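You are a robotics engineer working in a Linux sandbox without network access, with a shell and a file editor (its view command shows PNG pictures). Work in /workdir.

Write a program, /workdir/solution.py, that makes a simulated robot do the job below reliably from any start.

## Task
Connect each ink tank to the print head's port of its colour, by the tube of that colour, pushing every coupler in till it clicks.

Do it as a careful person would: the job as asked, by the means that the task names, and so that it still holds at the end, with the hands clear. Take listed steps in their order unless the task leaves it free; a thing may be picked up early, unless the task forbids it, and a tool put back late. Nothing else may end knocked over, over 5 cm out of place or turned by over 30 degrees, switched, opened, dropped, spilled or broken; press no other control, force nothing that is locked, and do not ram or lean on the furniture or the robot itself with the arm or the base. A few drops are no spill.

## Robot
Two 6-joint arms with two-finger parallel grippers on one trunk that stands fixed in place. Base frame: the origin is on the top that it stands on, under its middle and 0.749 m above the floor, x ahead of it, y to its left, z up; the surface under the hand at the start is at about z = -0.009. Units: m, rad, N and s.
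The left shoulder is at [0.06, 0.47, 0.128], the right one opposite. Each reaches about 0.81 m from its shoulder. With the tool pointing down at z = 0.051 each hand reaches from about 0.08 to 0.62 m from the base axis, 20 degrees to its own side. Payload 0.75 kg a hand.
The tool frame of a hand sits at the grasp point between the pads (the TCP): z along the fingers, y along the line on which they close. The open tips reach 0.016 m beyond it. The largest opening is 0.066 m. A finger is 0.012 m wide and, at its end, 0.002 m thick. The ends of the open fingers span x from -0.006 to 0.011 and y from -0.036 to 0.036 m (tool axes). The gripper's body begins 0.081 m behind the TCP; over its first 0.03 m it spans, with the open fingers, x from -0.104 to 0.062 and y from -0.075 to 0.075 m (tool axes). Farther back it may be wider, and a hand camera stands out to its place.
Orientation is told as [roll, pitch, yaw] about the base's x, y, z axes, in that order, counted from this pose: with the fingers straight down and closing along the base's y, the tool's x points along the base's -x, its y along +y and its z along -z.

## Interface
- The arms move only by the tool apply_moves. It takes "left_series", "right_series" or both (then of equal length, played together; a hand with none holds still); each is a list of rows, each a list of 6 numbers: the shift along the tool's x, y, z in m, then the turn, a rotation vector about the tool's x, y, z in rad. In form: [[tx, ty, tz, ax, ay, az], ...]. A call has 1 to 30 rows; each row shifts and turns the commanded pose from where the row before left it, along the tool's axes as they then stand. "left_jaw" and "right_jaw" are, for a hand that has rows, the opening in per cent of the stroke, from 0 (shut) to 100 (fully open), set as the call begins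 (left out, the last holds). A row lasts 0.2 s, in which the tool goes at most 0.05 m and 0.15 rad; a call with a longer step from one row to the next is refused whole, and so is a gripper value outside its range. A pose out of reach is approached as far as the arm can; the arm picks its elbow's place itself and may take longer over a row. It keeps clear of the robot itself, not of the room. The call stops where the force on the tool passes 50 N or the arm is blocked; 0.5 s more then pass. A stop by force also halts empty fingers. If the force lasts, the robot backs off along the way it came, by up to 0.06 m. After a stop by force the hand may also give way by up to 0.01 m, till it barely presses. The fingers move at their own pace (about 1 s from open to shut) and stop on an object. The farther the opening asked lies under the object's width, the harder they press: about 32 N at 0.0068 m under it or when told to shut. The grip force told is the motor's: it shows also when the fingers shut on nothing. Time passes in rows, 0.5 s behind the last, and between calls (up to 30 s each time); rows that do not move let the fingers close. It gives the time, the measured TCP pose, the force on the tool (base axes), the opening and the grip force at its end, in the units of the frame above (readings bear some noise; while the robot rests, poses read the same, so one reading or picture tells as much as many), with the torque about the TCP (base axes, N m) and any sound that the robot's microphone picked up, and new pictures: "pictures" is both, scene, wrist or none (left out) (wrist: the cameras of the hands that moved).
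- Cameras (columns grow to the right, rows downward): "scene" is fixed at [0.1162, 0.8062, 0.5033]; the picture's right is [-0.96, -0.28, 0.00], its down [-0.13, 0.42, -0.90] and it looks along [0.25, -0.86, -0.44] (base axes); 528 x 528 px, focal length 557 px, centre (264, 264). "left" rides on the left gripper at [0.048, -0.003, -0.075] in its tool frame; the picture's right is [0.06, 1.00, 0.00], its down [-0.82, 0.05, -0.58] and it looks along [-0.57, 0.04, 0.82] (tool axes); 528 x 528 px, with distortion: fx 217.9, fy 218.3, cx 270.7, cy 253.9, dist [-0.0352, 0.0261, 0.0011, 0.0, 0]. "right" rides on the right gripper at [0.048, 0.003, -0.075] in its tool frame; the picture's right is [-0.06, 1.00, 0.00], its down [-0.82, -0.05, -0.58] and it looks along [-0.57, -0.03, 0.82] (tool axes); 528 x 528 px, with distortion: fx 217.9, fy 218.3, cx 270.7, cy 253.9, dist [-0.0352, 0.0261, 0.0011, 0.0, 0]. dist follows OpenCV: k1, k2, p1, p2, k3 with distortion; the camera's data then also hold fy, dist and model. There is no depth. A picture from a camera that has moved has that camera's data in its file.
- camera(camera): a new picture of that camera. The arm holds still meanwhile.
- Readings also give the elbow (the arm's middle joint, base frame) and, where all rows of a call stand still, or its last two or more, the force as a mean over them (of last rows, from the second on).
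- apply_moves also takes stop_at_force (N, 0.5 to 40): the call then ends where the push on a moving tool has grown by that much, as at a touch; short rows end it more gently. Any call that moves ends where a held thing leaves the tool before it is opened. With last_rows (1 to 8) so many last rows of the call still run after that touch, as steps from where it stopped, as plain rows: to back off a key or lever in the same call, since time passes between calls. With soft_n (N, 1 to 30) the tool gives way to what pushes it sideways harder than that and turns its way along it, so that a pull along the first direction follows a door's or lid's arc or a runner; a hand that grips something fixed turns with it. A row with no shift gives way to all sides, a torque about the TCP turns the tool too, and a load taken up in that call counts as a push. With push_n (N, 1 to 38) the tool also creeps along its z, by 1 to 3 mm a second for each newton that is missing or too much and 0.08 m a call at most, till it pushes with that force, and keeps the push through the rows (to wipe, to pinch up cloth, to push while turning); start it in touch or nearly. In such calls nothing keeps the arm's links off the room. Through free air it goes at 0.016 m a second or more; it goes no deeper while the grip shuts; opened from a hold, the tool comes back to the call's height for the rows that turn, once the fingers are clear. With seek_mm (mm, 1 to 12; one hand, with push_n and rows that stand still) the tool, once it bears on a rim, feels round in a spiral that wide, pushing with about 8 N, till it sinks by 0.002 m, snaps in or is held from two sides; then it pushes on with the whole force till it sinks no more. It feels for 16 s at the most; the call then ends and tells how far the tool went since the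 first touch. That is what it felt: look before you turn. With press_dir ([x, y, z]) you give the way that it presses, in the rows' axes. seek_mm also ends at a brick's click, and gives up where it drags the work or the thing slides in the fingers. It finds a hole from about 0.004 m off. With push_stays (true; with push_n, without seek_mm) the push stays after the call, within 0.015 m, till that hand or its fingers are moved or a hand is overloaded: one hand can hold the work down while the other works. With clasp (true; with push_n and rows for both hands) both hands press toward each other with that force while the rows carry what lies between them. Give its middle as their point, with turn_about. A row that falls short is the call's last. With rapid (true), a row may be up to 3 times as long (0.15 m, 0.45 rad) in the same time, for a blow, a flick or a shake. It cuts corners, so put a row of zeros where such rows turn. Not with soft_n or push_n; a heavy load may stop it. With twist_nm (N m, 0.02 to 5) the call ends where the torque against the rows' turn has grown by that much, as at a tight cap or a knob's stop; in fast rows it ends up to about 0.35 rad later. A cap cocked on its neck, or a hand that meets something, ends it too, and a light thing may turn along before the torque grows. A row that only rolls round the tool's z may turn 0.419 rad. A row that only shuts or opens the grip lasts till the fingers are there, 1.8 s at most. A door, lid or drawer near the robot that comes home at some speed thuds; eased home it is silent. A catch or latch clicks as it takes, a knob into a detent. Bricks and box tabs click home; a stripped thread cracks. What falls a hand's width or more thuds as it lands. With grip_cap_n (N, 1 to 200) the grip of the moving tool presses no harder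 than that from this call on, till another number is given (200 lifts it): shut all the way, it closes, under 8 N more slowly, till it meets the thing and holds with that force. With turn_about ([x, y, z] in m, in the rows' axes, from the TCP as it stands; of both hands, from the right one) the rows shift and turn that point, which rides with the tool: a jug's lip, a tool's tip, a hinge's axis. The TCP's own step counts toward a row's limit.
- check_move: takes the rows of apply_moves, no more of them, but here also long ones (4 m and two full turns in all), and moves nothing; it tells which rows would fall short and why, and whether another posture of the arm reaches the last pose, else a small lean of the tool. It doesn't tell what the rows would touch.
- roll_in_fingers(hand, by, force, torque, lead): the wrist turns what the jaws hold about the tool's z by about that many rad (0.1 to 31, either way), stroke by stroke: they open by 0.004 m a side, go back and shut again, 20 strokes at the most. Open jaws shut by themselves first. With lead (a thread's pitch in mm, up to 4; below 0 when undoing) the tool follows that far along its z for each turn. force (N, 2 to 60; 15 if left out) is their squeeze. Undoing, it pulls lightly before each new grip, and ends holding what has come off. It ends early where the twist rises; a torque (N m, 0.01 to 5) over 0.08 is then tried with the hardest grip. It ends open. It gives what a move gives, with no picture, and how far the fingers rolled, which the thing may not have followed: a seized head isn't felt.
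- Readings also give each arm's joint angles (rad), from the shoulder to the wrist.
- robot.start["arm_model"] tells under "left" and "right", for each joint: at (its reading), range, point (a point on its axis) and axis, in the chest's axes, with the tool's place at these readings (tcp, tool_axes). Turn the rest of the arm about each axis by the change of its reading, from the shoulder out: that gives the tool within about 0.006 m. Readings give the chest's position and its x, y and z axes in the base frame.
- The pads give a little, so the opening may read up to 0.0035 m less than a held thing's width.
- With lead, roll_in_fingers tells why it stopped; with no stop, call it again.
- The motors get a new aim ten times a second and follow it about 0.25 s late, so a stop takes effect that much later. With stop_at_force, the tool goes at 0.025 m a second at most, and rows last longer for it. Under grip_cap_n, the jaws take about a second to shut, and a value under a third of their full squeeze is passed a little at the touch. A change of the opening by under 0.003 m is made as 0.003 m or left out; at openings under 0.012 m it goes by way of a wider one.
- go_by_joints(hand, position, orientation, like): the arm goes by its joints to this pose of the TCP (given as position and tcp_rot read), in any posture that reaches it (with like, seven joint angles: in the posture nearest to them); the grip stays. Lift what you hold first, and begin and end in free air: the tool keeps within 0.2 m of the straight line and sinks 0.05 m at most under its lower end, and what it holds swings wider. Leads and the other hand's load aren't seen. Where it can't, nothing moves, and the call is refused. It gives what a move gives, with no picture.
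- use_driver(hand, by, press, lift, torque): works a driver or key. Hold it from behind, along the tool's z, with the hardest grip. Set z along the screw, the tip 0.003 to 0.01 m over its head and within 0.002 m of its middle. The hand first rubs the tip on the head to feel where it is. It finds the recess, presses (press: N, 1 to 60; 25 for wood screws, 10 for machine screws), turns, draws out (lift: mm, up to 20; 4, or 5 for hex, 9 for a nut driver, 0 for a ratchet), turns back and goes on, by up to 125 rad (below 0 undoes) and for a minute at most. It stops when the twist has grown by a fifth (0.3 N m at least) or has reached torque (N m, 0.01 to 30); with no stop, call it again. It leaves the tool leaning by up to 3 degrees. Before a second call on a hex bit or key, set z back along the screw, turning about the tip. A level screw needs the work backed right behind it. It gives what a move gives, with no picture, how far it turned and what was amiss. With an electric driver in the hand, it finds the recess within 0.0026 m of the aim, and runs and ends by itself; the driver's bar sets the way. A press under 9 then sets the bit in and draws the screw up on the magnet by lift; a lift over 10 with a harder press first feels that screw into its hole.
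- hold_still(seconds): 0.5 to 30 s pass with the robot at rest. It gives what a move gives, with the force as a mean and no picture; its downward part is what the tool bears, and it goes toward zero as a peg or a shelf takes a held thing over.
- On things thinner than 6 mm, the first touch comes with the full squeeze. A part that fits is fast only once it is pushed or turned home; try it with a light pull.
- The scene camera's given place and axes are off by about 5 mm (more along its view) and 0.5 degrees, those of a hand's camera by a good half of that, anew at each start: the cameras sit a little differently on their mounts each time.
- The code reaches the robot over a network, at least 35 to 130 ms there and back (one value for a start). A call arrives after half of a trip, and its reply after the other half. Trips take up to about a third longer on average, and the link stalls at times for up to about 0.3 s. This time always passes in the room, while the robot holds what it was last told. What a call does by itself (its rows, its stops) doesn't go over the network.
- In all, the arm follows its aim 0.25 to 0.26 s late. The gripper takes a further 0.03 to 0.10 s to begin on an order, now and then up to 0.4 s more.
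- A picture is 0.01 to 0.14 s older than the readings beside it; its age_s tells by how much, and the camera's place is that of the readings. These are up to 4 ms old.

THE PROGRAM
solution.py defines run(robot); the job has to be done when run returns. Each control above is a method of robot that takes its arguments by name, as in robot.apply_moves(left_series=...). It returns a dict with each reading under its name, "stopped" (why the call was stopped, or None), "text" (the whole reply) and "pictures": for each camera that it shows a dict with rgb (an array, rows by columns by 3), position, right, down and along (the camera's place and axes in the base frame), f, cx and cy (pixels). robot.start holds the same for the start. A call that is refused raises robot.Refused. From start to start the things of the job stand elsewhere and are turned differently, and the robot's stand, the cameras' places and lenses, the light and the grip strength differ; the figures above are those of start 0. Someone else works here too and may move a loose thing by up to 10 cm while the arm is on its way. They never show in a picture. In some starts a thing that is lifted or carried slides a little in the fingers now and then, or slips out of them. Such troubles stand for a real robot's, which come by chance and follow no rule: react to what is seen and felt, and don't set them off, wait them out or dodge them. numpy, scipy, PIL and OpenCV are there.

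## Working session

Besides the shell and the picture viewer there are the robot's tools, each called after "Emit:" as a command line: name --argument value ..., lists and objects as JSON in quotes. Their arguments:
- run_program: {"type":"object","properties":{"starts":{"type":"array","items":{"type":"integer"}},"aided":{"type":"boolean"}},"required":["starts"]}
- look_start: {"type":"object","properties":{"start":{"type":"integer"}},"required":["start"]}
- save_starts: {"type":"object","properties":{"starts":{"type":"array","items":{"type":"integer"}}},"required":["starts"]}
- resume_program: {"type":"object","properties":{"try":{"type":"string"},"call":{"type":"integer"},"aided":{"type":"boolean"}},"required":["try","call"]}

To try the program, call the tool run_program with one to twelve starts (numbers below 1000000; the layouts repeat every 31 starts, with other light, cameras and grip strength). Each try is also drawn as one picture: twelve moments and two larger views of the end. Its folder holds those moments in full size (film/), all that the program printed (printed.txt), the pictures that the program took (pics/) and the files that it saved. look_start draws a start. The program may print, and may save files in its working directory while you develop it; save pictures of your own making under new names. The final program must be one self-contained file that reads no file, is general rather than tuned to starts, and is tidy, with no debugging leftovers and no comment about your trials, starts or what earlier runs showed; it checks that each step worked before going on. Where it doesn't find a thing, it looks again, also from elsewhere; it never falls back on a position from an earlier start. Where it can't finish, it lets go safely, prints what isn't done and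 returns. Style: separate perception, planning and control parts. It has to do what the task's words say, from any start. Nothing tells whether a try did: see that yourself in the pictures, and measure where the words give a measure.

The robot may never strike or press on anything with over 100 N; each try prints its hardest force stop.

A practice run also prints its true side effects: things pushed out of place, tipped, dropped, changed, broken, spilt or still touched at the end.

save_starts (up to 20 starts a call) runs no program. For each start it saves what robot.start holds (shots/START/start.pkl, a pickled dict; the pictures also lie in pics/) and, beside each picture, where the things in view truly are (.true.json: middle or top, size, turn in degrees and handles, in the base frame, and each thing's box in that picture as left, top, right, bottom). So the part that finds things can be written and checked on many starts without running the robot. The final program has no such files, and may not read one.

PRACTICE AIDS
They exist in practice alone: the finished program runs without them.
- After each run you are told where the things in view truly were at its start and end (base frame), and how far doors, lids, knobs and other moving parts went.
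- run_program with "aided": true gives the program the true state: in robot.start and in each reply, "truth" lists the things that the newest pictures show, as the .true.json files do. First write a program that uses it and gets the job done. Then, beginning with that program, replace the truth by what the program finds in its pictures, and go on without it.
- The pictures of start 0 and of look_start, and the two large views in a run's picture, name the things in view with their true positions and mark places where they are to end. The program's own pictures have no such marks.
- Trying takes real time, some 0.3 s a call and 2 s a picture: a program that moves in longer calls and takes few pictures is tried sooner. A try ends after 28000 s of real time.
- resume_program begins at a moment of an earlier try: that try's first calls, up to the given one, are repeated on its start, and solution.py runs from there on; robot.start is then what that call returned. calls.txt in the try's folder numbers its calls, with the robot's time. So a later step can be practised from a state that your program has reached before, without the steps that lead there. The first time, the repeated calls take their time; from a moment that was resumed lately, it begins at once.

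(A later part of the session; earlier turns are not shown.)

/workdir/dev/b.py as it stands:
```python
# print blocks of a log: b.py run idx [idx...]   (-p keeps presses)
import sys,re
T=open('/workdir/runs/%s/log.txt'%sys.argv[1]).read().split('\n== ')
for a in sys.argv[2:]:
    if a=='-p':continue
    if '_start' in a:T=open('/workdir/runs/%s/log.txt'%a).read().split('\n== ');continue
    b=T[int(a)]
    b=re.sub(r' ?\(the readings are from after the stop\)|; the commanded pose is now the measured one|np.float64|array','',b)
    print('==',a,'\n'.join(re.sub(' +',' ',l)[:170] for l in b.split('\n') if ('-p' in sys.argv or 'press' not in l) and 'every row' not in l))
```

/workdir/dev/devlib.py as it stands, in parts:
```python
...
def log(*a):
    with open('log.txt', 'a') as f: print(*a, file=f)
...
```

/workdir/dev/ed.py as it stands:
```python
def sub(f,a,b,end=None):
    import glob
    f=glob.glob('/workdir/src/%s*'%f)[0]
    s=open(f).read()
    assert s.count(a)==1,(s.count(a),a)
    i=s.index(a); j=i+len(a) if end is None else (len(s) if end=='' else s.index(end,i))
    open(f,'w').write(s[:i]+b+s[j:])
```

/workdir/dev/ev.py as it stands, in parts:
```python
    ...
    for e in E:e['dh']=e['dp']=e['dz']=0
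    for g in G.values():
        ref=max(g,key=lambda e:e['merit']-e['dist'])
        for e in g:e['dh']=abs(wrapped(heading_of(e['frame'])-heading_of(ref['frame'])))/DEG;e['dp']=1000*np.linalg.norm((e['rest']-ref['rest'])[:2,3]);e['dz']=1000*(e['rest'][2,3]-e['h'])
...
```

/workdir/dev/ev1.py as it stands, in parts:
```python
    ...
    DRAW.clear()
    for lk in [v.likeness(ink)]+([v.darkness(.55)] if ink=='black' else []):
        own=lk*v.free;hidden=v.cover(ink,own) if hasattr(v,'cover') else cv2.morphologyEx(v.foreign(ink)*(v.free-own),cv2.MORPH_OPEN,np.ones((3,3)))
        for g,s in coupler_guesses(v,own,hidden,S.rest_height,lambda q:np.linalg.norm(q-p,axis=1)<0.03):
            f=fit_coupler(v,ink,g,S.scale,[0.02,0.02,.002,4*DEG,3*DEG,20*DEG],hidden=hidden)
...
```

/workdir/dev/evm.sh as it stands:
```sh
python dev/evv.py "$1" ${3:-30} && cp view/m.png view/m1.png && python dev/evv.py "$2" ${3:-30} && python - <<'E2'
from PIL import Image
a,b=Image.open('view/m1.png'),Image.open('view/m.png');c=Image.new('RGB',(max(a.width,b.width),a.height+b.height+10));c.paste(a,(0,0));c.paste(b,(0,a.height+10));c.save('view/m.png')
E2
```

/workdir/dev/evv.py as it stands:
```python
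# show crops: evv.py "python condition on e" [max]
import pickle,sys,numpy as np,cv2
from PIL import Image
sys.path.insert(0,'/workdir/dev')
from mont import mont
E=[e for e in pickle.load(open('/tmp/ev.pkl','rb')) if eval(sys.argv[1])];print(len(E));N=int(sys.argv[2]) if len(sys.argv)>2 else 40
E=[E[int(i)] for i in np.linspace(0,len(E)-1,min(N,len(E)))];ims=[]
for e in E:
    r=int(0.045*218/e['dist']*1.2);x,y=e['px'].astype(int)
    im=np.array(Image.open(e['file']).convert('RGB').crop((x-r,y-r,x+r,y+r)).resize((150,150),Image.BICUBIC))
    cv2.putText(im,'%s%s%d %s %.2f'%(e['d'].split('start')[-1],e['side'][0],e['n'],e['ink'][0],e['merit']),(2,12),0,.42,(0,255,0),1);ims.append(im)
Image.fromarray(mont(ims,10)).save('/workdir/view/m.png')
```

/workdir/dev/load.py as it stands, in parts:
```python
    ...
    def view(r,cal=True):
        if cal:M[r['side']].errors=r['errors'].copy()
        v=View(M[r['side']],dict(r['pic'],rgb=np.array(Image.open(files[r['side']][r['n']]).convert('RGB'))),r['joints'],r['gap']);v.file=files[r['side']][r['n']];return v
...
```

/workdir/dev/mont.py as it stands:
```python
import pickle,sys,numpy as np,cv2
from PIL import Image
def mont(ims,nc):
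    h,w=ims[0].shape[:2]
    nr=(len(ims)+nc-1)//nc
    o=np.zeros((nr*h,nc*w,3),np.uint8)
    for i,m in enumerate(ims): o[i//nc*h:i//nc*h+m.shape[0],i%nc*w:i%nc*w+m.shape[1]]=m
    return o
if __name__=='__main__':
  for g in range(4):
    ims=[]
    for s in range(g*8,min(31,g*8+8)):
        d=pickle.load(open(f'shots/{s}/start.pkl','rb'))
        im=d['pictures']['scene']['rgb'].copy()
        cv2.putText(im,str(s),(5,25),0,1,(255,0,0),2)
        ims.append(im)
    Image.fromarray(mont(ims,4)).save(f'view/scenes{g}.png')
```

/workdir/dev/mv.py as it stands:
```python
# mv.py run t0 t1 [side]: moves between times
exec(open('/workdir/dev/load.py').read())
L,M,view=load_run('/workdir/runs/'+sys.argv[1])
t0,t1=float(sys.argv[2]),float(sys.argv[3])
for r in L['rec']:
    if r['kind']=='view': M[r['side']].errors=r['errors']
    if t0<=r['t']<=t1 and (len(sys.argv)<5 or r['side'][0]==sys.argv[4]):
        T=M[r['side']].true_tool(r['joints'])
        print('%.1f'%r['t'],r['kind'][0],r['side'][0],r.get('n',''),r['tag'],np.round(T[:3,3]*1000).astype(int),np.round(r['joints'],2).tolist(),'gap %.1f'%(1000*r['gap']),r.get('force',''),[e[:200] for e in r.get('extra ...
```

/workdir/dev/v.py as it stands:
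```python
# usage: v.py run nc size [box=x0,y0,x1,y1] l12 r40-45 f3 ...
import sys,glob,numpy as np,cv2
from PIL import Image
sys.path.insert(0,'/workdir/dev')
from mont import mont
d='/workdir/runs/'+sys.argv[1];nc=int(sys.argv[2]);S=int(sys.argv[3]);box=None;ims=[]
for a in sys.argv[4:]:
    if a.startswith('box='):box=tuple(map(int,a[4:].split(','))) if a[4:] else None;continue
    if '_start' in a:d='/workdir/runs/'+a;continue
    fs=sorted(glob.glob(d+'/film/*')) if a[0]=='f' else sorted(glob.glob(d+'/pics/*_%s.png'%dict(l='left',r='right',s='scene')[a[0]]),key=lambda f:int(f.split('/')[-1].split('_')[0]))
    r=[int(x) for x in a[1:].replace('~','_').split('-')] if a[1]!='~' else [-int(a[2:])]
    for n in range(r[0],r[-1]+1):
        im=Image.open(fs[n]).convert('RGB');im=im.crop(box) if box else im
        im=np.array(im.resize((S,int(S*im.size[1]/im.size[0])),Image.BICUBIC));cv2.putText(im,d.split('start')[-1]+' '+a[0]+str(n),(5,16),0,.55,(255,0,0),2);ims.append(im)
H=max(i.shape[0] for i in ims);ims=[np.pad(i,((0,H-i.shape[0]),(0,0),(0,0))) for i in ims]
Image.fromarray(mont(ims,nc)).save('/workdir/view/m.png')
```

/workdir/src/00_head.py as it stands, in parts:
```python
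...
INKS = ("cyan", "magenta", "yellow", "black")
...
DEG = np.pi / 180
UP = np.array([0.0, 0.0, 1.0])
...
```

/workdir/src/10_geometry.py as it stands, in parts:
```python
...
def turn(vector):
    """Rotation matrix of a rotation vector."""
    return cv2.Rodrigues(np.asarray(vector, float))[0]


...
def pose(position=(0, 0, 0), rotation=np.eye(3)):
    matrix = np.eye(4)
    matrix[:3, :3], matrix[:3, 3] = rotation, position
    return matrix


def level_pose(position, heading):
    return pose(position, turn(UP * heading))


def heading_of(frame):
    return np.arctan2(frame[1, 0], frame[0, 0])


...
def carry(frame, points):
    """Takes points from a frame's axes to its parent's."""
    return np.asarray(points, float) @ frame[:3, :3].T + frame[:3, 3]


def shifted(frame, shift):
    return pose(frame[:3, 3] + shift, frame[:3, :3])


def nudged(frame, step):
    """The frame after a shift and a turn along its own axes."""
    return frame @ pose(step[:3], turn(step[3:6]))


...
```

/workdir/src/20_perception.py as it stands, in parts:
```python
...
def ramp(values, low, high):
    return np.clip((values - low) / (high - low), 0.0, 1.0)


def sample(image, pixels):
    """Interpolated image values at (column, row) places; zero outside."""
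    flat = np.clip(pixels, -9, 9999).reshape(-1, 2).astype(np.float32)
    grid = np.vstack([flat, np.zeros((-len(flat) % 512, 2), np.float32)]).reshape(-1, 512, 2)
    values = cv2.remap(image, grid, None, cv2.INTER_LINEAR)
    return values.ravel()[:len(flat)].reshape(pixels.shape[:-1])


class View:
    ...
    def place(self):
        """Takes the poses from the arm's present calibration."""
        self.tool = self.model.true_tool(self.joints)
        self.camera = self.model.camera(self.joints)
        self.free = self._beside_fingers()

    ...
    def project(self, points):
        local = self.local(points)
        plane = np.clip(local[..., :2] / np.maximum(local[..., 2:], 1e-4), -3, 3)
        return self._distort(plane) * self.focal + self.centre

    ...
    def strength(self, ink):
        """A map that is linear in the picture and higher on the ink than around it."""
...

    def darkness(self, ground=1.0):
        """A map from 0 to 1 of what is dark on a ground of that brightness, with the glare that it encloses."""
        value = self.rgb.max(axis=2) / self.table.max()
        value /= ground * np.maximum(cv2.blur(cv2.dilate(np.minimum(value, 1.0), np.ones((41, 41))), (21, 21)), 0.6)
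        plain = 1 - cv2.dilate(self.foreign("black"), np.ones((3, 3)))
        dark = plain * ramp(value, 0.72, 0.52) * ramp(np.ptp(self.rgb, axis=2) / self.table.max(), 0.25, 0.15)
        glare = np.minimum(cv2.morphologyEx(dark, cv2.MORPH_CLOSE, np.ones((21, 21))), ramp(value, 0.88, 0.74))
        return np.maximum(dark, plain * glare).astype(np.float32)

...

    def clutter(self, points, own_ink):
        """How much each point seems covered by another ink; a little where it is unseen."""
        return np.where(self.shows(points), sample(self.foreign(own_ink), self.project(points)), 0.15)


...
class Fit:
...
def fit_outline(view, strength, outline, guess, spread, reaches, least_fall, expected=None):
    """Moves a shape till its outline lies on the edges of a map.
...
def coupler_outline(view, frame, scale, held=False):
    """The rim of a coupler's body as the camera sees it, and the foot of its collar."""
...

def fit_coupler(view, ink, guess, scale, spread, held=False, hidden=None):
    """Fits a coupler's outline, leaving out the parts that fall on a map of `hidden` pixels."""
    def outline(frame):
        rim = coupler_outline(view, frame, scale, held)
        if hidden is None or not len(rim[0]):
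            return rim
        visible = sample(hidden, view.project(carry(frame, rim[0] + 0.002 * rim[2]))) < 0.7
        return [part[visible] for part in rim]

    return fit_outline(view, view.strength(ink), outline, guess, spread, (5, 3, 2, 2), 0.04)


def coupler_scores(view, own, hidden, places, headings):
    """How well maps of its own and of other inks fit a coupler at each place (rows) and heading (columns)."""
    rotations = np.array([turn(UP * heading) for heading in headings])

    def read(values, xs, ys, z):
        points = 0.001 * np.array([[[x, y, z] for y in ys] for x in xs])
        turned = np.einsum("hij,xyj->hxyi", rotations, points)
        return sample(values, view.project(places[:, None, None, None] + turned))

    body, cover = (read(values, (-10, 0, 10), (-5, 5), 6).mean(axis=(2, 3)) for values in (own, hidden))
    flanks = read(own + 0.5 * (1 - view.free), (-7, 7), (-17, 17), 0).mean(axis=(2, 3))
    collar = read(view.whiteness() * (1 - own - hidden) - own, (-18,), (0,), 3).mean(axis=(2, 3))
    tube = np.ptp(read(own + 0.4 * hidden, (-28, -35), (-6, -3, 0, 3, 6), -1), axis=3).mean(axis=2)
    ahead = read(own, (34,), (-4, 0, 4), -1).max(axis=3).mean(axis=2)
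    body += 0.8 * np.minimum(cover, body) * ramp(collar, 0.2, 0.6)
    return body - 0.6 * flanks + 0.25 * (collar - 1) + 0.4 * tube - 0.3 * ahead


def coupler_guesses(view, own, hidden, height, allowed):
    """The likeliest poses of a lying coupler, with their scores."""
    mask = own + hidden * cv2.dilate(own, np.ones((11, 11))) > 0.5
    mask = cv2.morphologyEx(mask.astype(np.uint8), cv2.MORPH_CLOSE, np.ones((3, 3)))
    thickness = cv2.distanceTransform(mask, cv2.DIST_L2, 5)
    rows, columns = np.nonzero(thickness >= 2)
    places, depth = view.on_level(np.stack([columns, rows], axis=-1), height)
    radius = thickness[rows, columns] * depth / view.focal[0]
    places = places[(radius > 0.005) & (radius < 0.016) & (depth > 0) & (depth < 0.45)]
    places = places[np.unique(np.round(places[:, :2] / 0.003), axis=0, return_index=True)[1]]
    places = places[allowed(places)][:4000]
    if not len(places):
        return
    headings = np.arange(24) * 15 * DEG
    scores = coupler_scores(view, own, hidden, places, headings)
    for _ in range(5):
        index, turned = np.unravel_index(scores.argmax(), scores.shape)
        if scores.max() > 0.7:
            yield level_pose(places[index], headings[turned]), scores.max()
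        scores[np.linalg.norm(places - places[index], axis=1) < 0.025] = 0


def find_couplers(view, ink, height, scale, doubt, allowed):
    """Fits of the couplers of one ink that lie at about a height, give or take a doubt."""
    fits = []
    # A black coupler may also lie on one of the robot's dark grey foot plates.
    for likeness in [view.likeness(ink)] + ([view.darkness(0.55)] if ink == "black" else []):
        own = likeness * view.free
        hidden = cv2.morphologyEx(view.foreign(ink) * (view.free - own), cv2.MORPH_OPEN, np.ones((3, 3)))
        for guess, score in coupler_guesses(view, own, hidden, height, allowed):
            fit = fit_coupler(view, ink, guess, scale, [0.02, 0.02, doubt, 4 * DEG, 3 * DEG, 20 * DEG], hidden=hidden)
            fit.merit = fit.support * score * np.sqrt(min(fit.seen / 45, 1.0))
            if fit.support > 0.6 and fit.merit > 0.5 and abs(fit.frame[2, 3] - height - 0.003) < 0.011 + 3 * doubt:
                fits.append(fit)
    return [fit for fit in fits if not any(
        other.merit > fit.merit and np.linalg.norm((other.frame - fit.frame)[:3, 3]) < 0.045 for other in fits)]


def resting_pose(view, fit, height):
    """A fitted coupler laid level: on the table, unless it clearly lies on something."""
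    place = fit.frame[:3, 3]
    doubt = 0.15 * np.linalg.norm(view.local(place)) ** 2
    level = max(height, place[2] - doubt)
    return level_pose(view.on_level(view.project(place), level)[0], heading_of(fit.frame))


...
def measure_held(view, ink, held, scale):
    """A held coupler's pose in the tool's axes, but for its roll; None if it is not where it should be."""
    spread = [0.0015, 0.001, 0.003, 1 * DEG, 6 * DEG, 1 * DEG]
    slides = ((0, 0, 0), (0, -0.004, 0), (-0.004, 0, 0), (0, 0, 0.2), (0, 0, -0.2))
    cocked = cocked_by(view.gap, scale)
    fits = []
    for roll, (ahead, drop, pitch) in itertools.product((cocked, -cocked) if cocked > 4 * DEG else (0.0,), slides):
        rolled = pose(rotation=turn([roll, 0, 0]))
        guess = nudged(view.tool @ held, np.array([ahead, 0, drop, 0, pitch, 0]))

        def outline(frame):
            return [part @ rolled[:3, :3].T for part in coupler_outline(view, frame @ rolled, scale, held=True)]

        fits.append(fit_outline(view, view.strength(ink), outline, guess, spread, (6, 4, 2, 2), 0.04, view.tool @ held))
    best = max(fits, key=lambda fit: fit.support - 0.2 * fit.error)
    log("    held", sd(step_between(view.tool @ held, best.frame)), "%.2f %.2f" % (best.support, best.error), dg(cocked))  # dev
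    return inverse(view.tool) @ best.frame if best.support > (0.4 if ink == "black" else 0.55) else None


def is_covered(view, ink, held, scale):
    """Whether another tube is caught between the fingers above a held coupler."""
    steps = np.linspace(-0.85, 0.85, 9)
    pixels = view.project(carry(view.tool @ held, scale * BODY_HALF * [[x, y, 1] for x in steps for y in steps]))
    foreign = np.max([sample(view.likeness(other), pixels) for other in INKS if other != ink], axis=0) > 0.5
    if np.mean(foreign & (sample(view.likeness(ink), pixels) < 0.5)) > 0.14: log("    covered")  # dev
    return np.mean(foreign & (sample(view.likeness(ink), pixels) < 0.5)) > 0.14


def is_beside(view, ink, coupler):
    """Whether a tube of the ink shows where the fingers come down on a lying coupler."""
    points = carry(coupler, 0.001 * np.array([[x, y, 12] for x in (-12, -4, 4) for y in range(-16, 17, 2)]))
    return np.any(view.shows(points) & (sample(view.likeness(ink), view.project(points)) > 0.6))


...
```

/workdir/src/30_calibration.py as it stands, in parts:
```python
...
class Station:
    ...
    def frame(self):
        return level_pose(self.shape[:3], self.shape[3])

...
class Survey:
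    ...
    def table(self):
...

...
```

View /workdir/view/m.png

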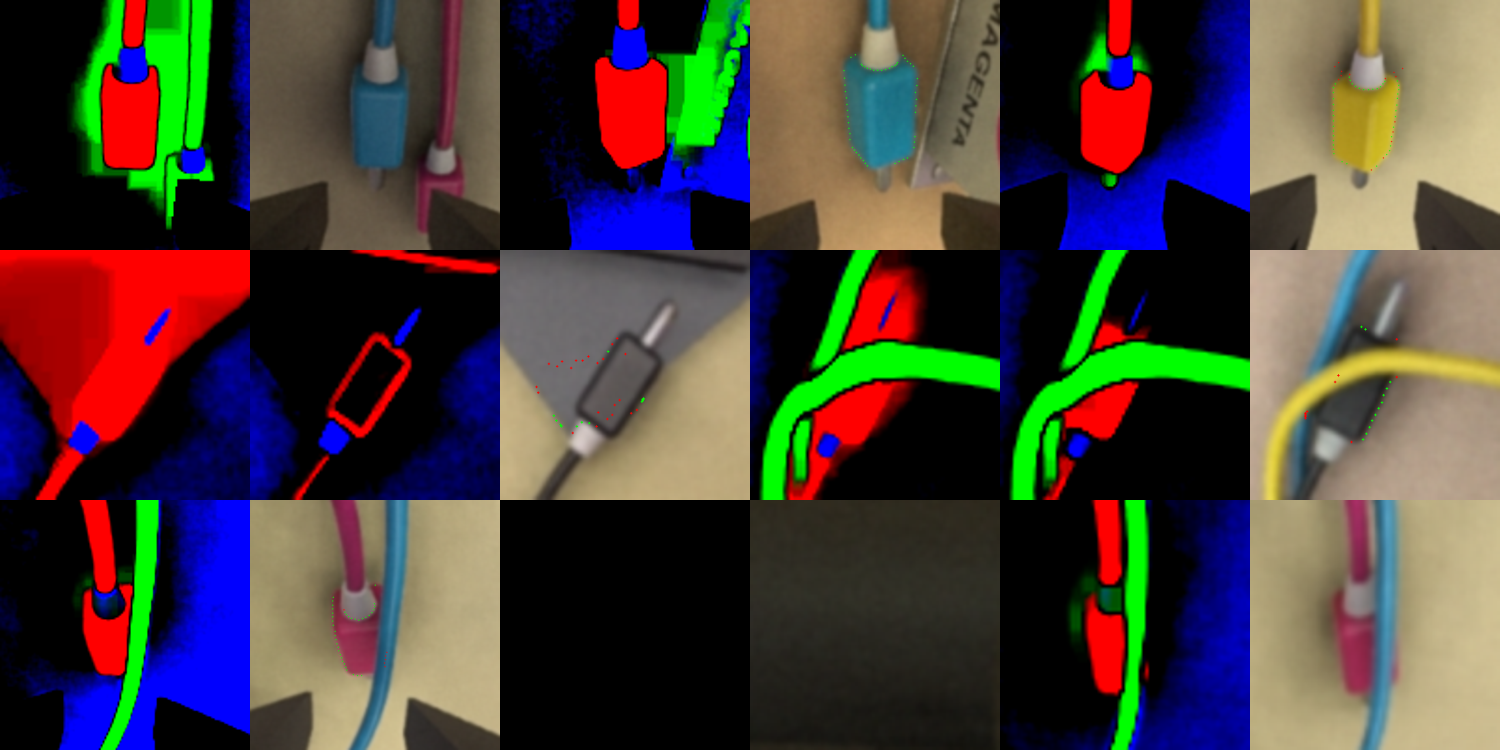

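```bash
cd /workdir && cat > /tmp/e.py <<'EOF'
exec(open('dev/ed.py').read())
sub('20','''    def darkness(self, ground=1.0):''','''    def _darkness(self, ground):
        value = self.rgb.max(axis=2) / self.table.max()
        value /= np.maximum(cv2.blur(cv2.dilate(np.minimum(value, 1.0), np.ones((41, 41))), (21, 21)), 0.6)
        plain = 1 - cv2.dilate(self.foreign("black"), np.ones((3, 3)))
        dark = plain * ramp(value / ground, 0.72, 0.52) * ramp(np.ptp(self.rgb, axis=2) / self.table.max(), 0.25, 0.15)
        glare = np.minimum(cv2.morphologyEx(dark, cv2.MORPH_CLOSE, np.ones((21, 21))), ramp(value, 0.88, 0.74))
        return np.maximum(dark, plain * glare)

    def likeness(self, ink, strict=False):
        """A map from 0 to 1 of how much each pixel looks like the ink; if `strict`, no shadow passes for black."""
        key = "likeness", ink, strict and ink == "black"
        if key not in self.maps:
            if ink == "black":
                likeness = self._darkness(0.6 if strict else 1.0)
            else:
                scale = self.table.max() if ink == "cyan" else self.table
                likeness = ramp(self.strength(ink) / ((self.rgb / scale).max(axis=2) + 0.1), 0.1, 0.25)
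            self.maps[key] = likeness.astype(np.float32)
        return self.maps[key]

    def foreign(self, ink):
        """A map from 0 to 1 of how much each pixel looks like any other ink."""
        return np.max([self.likeness(other, strict=True) for other in INKS if other != ink], axis=0)

    def whiteness(self):
        """A map from 0 to 1 of small white patches, such as a coupler's collar."""
        if "whiteness" not in self.maps:
            red, green, blue = cv2.split(self.rgb / self.table)
            contrast = cv2.morphologyEx(blue, cv2.MORPH_TOPHAT, np.ones((25, 25))) / (blue + 0.01)
            self.maps["whiteness"] = ramp(contrast, 0.08, 0.2) * ramp(np.minimum(red, green), 0.5, 0.7)
        return self.maps["whiteness"]

''','    def clutter(')
sub('20','''    # A black coupler may also lie on one of the robot's dark grey foot plates.
    for likeness in [view.likeness(ink)] + ([view.darkness(0.55)] if ink == "black" else []):
        own = likeness * view.free
''','''    for strict in (False, True) if ink == "black" else (False,):
        own = view.likeness(ink, strict) * view.free
''')
sub('20','''            fit = fit_coupler(view, ink, guess, scale, [0.02, 0.02, doubt, 4 * DEG, 3 * DEG, 20 * DEG], hidden=hidden)
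''','''            fit = fit_lying_coupler(view, ink, guess, scale, doubt, hidden)
''')
sub('20','''def coupler_scores(''','''def fit_lying_coupler(view, ink, guess, scale, doubt, hidden):
    """Fits a coupler that lies flat or, twisted by its tube, on an edge."""
    spread = [0.02, 0.02, doubt, 4 * DEG, 3 * DEG, 20 * DEG]
    flat = fit_coupler(view, ink, guess, scale, spread, hidden=hidden)
    if flat.support > 0.85:
        return flat
    edgewise = max((fit_coupler(view, ink, shifted(guess, 0.002 * UP), scale, spread, hidden=hidden, roll=roll * DEG)
                    for roll in (-22, 22, 45)), key=lambda fit: fit.support)
    return edgewise if edgewise.support > max(flat.support + 0.1, 0.75) else flat


def coupler_scores(''')
sub('20','''def fit_coupler(view, ink, guess, scale, spread, held=False, hidden=None):''','''def fit_coupler(view, ink, guess, scale, spread, held=False, hidden=None, roll=0.0, expected=None):
    """Fits the outline of a coupler that is rolled in its frame, but for the parts on a map of `hidden` pixels."""
    rolled = turn([roll, 0, 0])

    def outline(frame):
        rim = [part @ rolled.T for part in coupler_outline(view, frame @ pose(rotation=rolled), scale, held)]
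        if hidden is None or not len(rim[0]):
            return rim
        visible = sample(hidden, view.project(carry(frame, rim[0] + 0.002 * rim[2]))) < 0.7
        return [part[visible] for part in rim]

    reaches = (6, 4, 2, 2) if held else (5, 3, 2, 2)
    return fit_outline(view, view.strength(ink), outline, guess, spread, reaches, 0.04, expected)


''','def fit_lying_coupler(')
sub('20','''    fits = []
    for roll, (ahead, drop, pitch) in itertools''','''    rolls = (cocked, -cocked) if cocked > 4 * DEG else (0.0,)
    expected = view.tool @ held
    fits = [fit_coupler(view, ink, nudged(expected, np.array([ahead, 0, drop, 0, pitch, 0])), scale, spread,
                        held=True, roll=roll, expected=expected)
            for roll, (ahead, drop, pitch) in itertools.product(rolls, slides)]
''','    best = max(fits, key=lambda fit: fit.support - 0.2')
sub('20','''    foreign = np.max([sample(view.likeness(other), pixels) for other in INKS if other != ink], axis=0) > 0.5
''','''    foreign = sample(view.foreign(ink), pixels) > 0.5
''')
sub('20','(sample(view.likeness(ink), view.project(points)) > 0.6))','(sample(view.likeness(ink, strict=True), view.project(points)) > 0.6))')
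sub('20','''    return body - 0.6 * flanks + 0.25 * (collar - 1) + 0.4''','''    return body - 0.6 * flanks + 0.35 * (collar - 1) + 0.4''')
sub('20','read(view.whiteness() * (1 - own - hidden) - own, ','read(view.whiteness() * (1 - own - hidden) - 0.5 * own, ')
s=open('dev/ev1.py').read().replace("v.darkness(.55)","v.likeness(ink,True)");open('dev/ev1.py','w').write(s)
EOF
python /tmp/e.py; export OMP_NUM_THREADS=1 OPENBLAS_NUM_THREADS=1; python dev/ev.py 2>&1 | tail -8
sh dev/evm.sh "not e['fp'] and ((e['merit']<0.7 or e['dh']>12) and e['dist']<0.26 or e['dz']>2)" "e['fp'] and e['merit']>0.6" 20
```

```text
bad heading 18 close 3 bad place 0 raised 9
cyan 0.16:59/60/60 0.26:73/74/74 0.32:114/115/115 0.4:66/66/66 FP [0, 35, 35] ms 107
magenta 0.16:53/54/54 0.26:81/84/84 0.32:153/161/162 0.4:46/47/47 FP [0, 5, 5] ms 19
yellow 0.16:57/57/58 0.26:69/69/69 0.32:131/134/135 0.4:58/60/60 FP [0, 36, 36] ms 32
black 0.16:47/47/48 0.26:70/76/76 0.32:141/148/153 0.4:41/50/54 FP [5, 186, 186] ms 173
16
119
```

View /workdir/view/m.png

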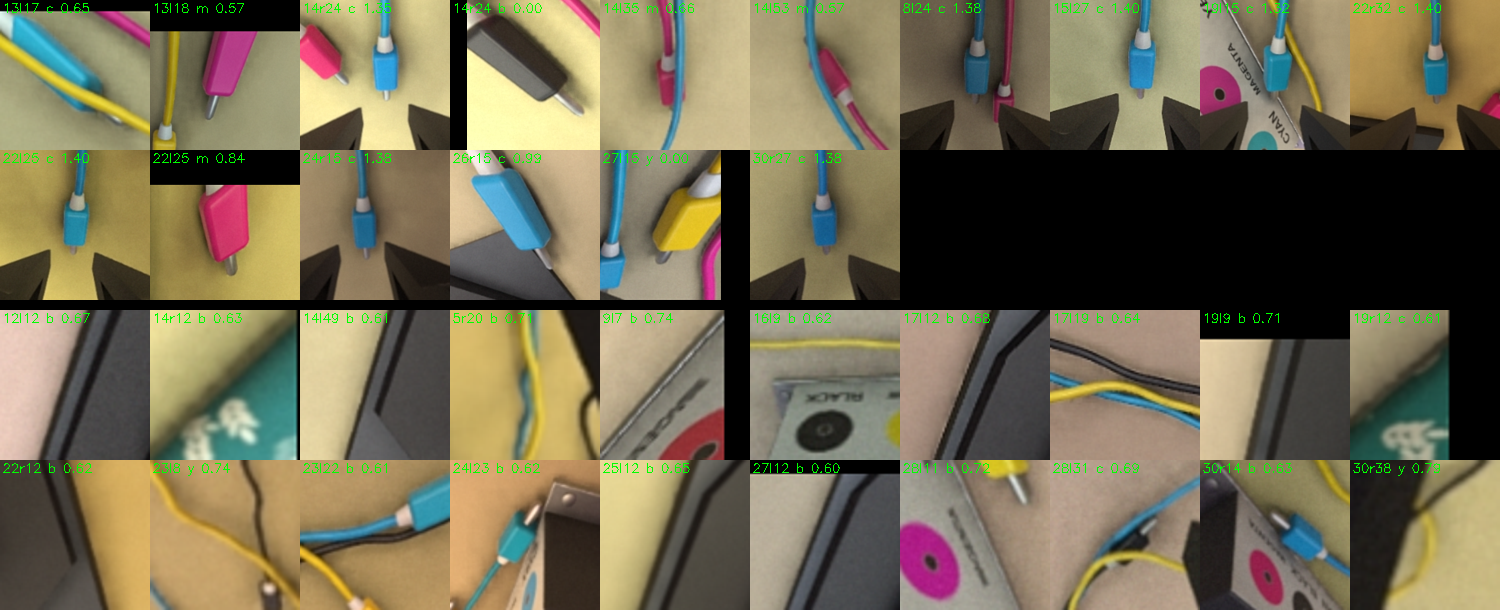

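```bash
cd /workdir && cat > /tmp/e.py <<'EOF'
exec(open('dev/ed.py').read())
sub('20','''            fit.merit = fit.support * score * np.sqrt(min(fit.seen / 45, 1.0))
''','''            along = carry(fit.frame, np.outer([-0.002, 0, 0.002], [1, 0, 0]))
            score = coupler_scores(view, own, hidden, along, [heading_of(fit.frame)]).max()
            fit.merit = fit.support * score * np.sqrt(min(fit.seen / 45, 1.0))
''')
sub('20','for guess, score in coupler_guesses','for guess in coupler_guesses')
sub('20','yield level_pose(places[index], headings[turned]), scores.max()','yield level_pose(places[index], headings[turned])')
sub('20','The likeliest poses of a lying coupler, with their scores.','The likeliest poses of a lying coupler.')
sub('20','''            if fit.support > 0.6 and fit.merit > 0.5 and abs(fit.frame[2, 3] - height - 0.003) < 0.011 + 3 * doubt:
''','''            level = abs(fit.frame[2, 3] - height - 0.003) < 0.011 + 3 * doubt
            if level and score > 0.8 and fit.support > 0.6 and fit.merit > 0.5:
''')
sub('20','''    level = max(height, place[2] - doubt)
''','''    level = place[2] - doubt if place[2] - doubt > height + 0.004 else height
''')
s=open('dev/ev1.py').read().replace("for g,s in","s=0\n        for g in");open('dev/ev1.py','w').write(s)
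EOF
python /tmp/e.py; export OMP_NUM_THREADS=1 OPENBLAS_NUM_THREADS=1; python dev/ev.py 2>&1 | tail -8
sh dev/evm.sh "not e['fp'] and ((e['merit']<0.7 or e['dh']>12) and e['dist']<0.26 or e['dz']>2)" "e['fp'] and e['merit']>0.7" 20; python dev/mv.py 017_start17 145 169 r | cut -c1-150
```

```text
bad heading 11 close 2 bad place 0 raised 0
cyan 0.16:59/60/60 0.26:73/74/74 0.32:113/114/115 0.4:66/66/66 FP [0, 7, 7] ms 104
magenta 0.16:51/52/54 0.26:79/82/84 0.32:148/153/162 0.4:40/42/47 FP [0, 1, 1] ms 20
yellow 0.16:57/57/58 0.26:68/68/69 0.32:131/133/135 0.4:58/60/60 FP [0, 2, 2] ms 30
black 0.16:47/47/48 0.26:72/76/76 0.32:138/148/153 0.4:38/43/54 FP [1, 16, 16] ms 168
11
6
153.1 m r  find [380 -43 138] [0.91, 0.4, 1.33, 0.0, 1.1, 0.1] gap 66.0 [-4.6 -7.1 -1.2] []
153.1 v r 14 find [380 -44 141] [0.91, 0.4, 1.33, 0.0, 1.1, 0.1] gap 66.0  []
155.2 m r  hover [380 -44 141] [0.91, 0.4, 1.33, 0.0, 1.11, 0.1] gap 26.0 [-5.2 -6.8 -0.8] []
161.8 m r  hover [395 -16  53] [1.05, 1.01, 0.56, -0.36, 1.72, 2.44] gap 26.0 [6.3 9.4 1.6] []
161.8 v r 15 hover [395 -16  53] [1.05, 1.01, 0.56, -0.36, 1.72, 2.44] gap 26.0  []
163.6 m r  take [395 -15  29] [1.05, 1.0, 0.64, -0.36, 1.64, 2.45] gap 26.0 [ 6.8 11.4  0.3] []
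164.6 m r  take [396 -15  29] [1.05, 1.0, 0.65, -0.36, 1.63, 2.44] gap 26.0 [-1.8 -1.8 -2.9] []
165.6 m r  take [396 -15  31] [1.05, 1.0, 0.64, -0.36, 1.64, 2.44] gap 26.0 [-2.4 -2.1 -4. ] []
167.1 m r  take [401 -12  25] [1.04, 1.02, 0.63, -0.36, 1.61, 2.45] gap 26.0 [1.  2.4 2.7] []
168.7 m r  take [393 -14  62] [1.05, 0.98, 0.59, -0.36, 1.7, 2.43] gap 26.0 [ 2.3  1.5 -2.9] []
```

View /workdir/view/m.png

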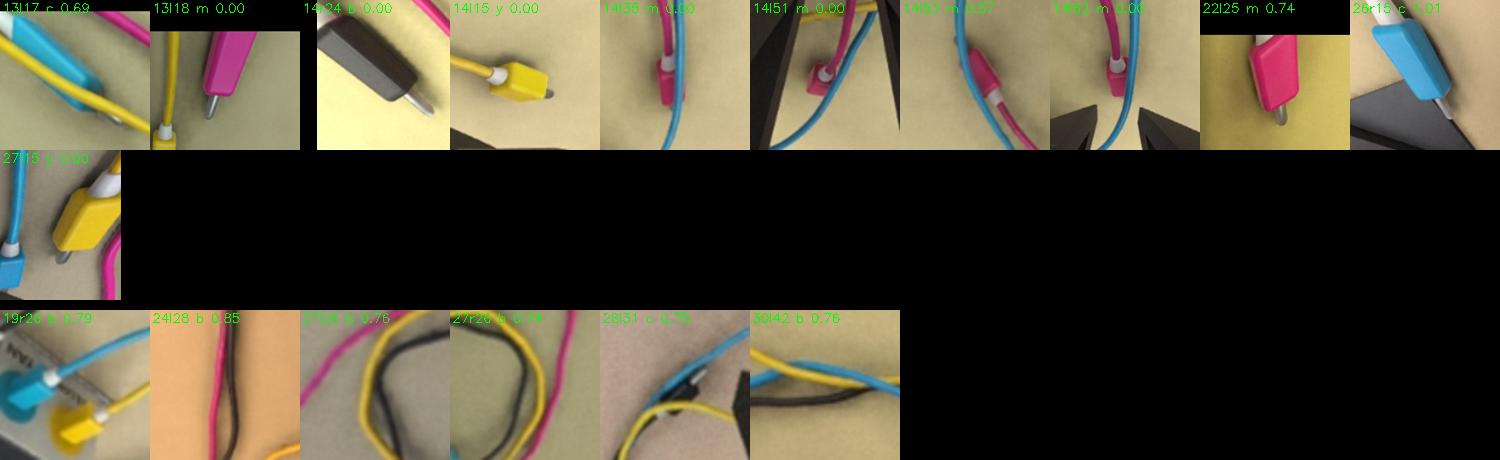

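```bash
cd /workdir && cat > /tmp/e.py <<'EOF'
exec(open('dev/ed.py').read())
sub('20','''def coupler_scores(view, own, hidden, places, headings):
''','''def coupler_scores(view, own, hidden, places, rotations):
    """How well maps of its own and of other inks fit a coupler at each place (rows) and rotation (columns)."""
''','    def read(values, xs, ys, z):')
sub('20','''    headings = np.arange(24) * 15 * DEG
    scores = coupler_scores(view, own, hidden, places, headings)
''','''    rotations = np.array([turn(UP * heading * DEG) for heading in range(0, 360, 15)])
    scores = coupler_scores(view, own, hidden, places, rotations)
''')
sub('20','''        if scores.max() > 0.7:
            yield level_pose(places[index], headings[turned])''','''        if scores.max() > 0.65:
            yield pose(places[index], rotations[turned])''')
sub('20','along, [heading_of(fit.frame)]).max()','along, fit.frame[None, :3, :3]).max()')
EOF
python /tmp/e.py; export OMP_NUM_THREADS=1 OPENBLAS_NUM_THREADS=1; python dev/ev.py 2>&1 | tail -8; python - <<'EOF'
import pickle
for e in pickle.load(open('/tmp/ev.pkl','rb')):
    if not e['fp'] and (e['merit']<0.7 and e['dist']<0.26 or e['dz']>2): print(e['d'][-7:],e['side'],e['n'],e['ink'],'%.2f %.1f'%(e['merit'],e['dz']),e['px'].round())
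EOF
```

```text
bad heading 11 close 2 bad place 0 raised 0
cyan 0.16:59/60/60 0.26:73/74/74 0.32:113/113/115 0.4:66/66/66 FP [0, 8, 8] ms 106
magenta 0.16:52/53/54 0.26:82/83/84 0.32:146/153/162 0.4:41/42/47 FP [0, 1, 1] ms 21
yellow 0.16:57/57/58 0.26:68/69/69 0.32:131/133/135 0.4:57/60/60 FP [0, 2, 2] ms 34
black 0.16:47/47/48 0.26:71/76/76 0.32:138/148/153 0.4:38/43/54 FP [1, 18, 18] ms 191
start13 left 17 cyan 0.67 0.0 [116.  41.]
start13 left 18 magenta 0.00 0.0 [362.  60.]
start14 right 24 black 0.00 0.0 [ 59. 123.]
start14 left 15 yellow 0.70 0.0 [442. 195.]
start14 left 35 magenta 0.00 0.0 [320. 131.]
start14 left 53 magenta 0.57 0.0 [269. 140.]
start27 left 15 yellow 0.00 0.0 [479. 166.]
```

```bash
cd /workdir && cat > dev/p.py <<'EOF'
import sys,glob,re,numpy as np
np.set_printoptions(precision=1,suppress=True,linewidth=200)
OK=[];BAD=[]
for d in sorted(sum((glob.glob('/workdir/runs/%s_*'%a) for a in sys.argv[1:]),[])):
    cl={'l':0,'r':0}
    for i,b in enumerate(open(d+'/log.txt').read().split('\n== ')[1:],1):
        for part in re.split(r'\n    (?=touch|behind)',b)[1:]:
            P=[(float(f),np.array(p.split(),float),np.array(F.split(),float),int(c)) for f,p,F,c in re.findall(r'press (\S+) \[(.*?)\] \[.*?\] \[(.*?)\] (\d+)',part)]
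            if not P:continue
            ok=P[-1][3]>cl[b[2]];cl[b[2]]=P[-1][3];P=[p for p in P if p[0]>0]
            if part.startswith('touch'):
                t=np.array(re.match(r'touch \[(.*?)\]',part)[1].split(),float)
                (OK if ok else BAD).append((d.split('/')[-1],i,t,P,re.findall(r'gap \S+ (\S+)',b)[-1]))
q=[0,5,25,50,75,95,99,100]
print(len(OK),len(BAD))
print('depth at snap',np.percentile([o[3][-1][1][0] for o in OK],q))
print('depth before',np.percentile([o[3][-2][1][0] for o in OK if len(o[3])>1],q))
print('aside before',np.percentile([np.linalg.norm(o[3][-2][1][1:]) for o in OK if len(o[3])>1],q))
print('force',np.percentile([o[3][-1][0] for o in OK],q),np.percentile([np.linalg.norm(o[3][-1][2]) for o in OK],q))
print('touch ok',np.percentile([o[2] for o in OK],[5,25,50,75,95],axis=0).T)
miss=[o for o in BAD if o[3][-1][1][0]<4]
print('touch miss',' '.join(str(o[2]) for o in miss))
for o in BAD:
    if o[3][-1][1][0]>=4:print(o[0],o[1],o[4],' '.join('%d:%.1f/%.1f/%d'%(p[0],p[1][0],p[1][2],np.linalg.norm(p[2])) for p in o[3]))
EOF
python dev/p.py 016 017 018
```

```text
174 29
depth at snap [ 8.8  9.8 11.1 11.9 12.6 13.6 14.9 17.4]
depth before [ 4.6  5.9  7.2  8.4  9.5 10.7 11.7 11.9]
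aside before [0.1 0.3 0.5 0.8 1.3 2.  2.6 2.8]
force [ 9.  9.  9. 11. 11. 13. 17. 17.] [14.6 16.9 21.9 25.3 29.6 35.2 38.3 40.4]
touch ok [[-1.1 -0.2  0.3  0.7  1.4]
 [-0.9 -0.3  0.   0.4  1.2]
 [-1.4 -0.7 -0.3  0.2  0.8]]
touch miss [-0.7  0.1  0.1] [-1.1  1.4  0.1] [-1.5 -0.4 -0.6] [-1.7  3.8  6.2] [-0.5 -1.4 -0.1] [-0.9  2.8  2.1] [1.2 0.8 0.2] [-0.5 -1.6  0.8] [-0.2 -0.9 -1.6] [-0.1  0.7  0.4] [-0.2  1.7  0.8] [1.6 2.  0.3] [ 0.3 -0.3  4.3] [-0.8  2.1  0.1] [-0.7 -0.1 -1.3] [ 0.3 -1.9 -0.6] [-0.2  1.4  0.5]
016_start14 2 23.3 7:6.6/-0.7/9 9:10.1/-0.5/23 11:13.7/-0.1/21 13:18.7/0.5/27
016_start14 8 23.3 7:5.9/1.2/16 9:10.2/2.2/24 11:16.0/3.1/25 13:20.0/3.9/34
016_start14 11 22.6 7:7.9/4.0/14 9:16.2/8.9/16
016_start5 1 22.1 7:5.1/1.3/13 9:7.2/1.5/24 11:10.3/2.4/24 13:18.6/4.9/24
016_start7 4 20.2 7:7.0/0.7/16 9:8.2/0.6/22 11:9.2/0.5/29 13:10.6/0.4/30 15:11.6/0.5/36
016_start7 8 20.8 7:5.3/0.9/12 9:6.8/1.0/22 11:7.7/1.1/29 13:8.4/1.4/31 15:8.7/1.4/37
017_start15 1 32.6 7:3.3/4.5/22 9:4.5/4.8/28 11:5.7/4.9/25 13:5.7/4.9/35
017_start15 2 32.5 7:5.3/0.3/13 9:8.1/0.7/23 11:8.1/0.6/34 13:8.1/0.5/34 15:8.2/0.6/42
017_start16 8 29.1 7:5.0/1.3/13 9:6.2/1.2/26 11:6.9/1.1/28 13:8.8/0.9/32 15:8.9/0.8/38
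017_start22 2 30.0 7:5.7/0.4/13 9:6.8/0.3/23 11:7.3/0.5/28 13:8.3/0.7/34 15:8.7/0.7/41
018_start25 7 33.2 7:5.3/0.4/17 9:7.1/0.5/26 11:9.2/0.7/33 13:10.7/0.8/32 15:14.1/1.0/32 17:16.7/1.4/44
018_start28 1 20.5 7:4.3/-1.7/13 9:5.3/-1.5/24 11:6.3/-1.6/26 13:6.8/-1.6/33 15:8.2/-1.3/34 17:8.4/-1.4/46
```

```bash
cd /workdir && python dev/b.py 016_start7 8 9 018_start25 7 8 018_start28 1 2 017_start15 2 -p | awk '/^==/{print;f=0;n=0} /seat/{f=1;n++} f&&n<2' ; python dev/v.py 016_start7 4 390 box=150,130,400,330 r30-33 018_start25 r31-34 018_start28 r18-21
```

```text
== 8 ('right', 'magenta') t 450 views 31 25
 seat magenta [-2.6 -0.6 0. ] [ 3. -0.5 1.1] 0.76 0.48 45
 behind 0.0
 press 7 [8.7 0.1 5.2] [ 0.1 -0.3 0.3] [18. 4. 1.] 3
 press 0.0 [ 8.3 -0.7 4.5] [0.1 0.1 0.1] [-0. -1. 2.] 3
== 9 ('right', 'magenta') t 517 views 31 31
 seat magenta [-3. -0. 0.] [ 6.6 -1.3 1.9] 0.75 0.48 44
 behind 0.0
 press 7 [ 8.5 -0. 0.2] [-0.3 -0.7 -0.2] [16. 3. -1.] 3
 press 9 [12.3 0.1 0.7] [-0.8 -1. 0.7] [19. 4. 1.] 4
 press 0.0 [12.3 -0.4 -0.2] [-0.4 -0.4 0.3] [ 0. 1. -1.] 4
== 7 ('right', 'magenta') t 410 views 25 25
 seat magenta [-1.3 0.2 0.1] [7.3 1.9 1.3] 0.85 0.45 50
 behind 0.0
 press 7 [ 29.8 -10.7 24.6] [-0.2 -2.7 -1. ] [5. 5. 1.] 3
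 press 0.0 [ 30.8 -11.9 27.1] [ 0.3 -0.3 -0.4] [1. 2. 2.] 3
== 8 ('right', 'magenta') t 480 views 25 31
 seat magenta [-1. 0.3 -0.1] [-8.8 -0.4 -2.5] 0.86 0.32 51
 behind 0.0
 press 7 [ 3. 3.7 -1. ] [-0. 0.5 -0. ] [25. 7. -3.] 3
 press 9 [ 4.8 3. -0.5] [-0.3 -0.1 0.1] [28. 9. -3.] 4
 press 0.0 [ 4.8 3. -0.5] [-0.2 -0.2 0. ] [ 2. -0. -3.] 4
== 1 ('right', 'cyan') t 118 views 14 13
 seat cyan [-3.1 -0.6 -0.3] [-0.3 -1.7 0.4] 0.90 0.37 52
 behind 0.0
 press 7 [ 9.8 0.5 10.8] [ 0.2 -0.7 -0.2] [18. 8. -0.] 0
 press 0.0 [ 9.3 1. 11.4] [ 0.1 -0.1 0.2] [4. 3. 3.] 0
== 2 ('right', 'cyan') t 198 views 14 19
 seat cyan [-1.1 0.1 0.1] [-2.7 0.9 -1.5] 0.88 0.40 51
 behind 0.0
 press 7 [ 6. 1.2 -0.9] [-0.5 -0.7 0.3] [19. 7. 0.] 1
 press 0.0 [ 9.8 -1.4 -0.4] [-0.6 -0.8 -0. ] [-1. 3. 0.] 1
== 2 ('left', 'black') t 202 views 14 18
 seat black [-3.3 1. 0.5] [11. 5.7 -1.4] 0.53 0.50 31
 behind 0.0
 press 7 [ 4.8 -1.1 0.1] [-0.2 0.4 0.3] [ 23. -10. -2.] 0
 press 9 [ 4.8 -1. 0.1] [-0. 0.3 0.1] [23. -5. -3.] 0
 press 11 [ 5.9 -0.7 0.9] [ 0. -0. -0.] [27. -2. -4.] 0
 press 13 [11.2 0.3 3.3] [ 0.5 -1. -1. ] [25. -4. -1.] 1
 press 0.0 [11.3 -0.7 2.7] [-0.1 -0.2 -0.7] [-1. 0. 1.] 1
```

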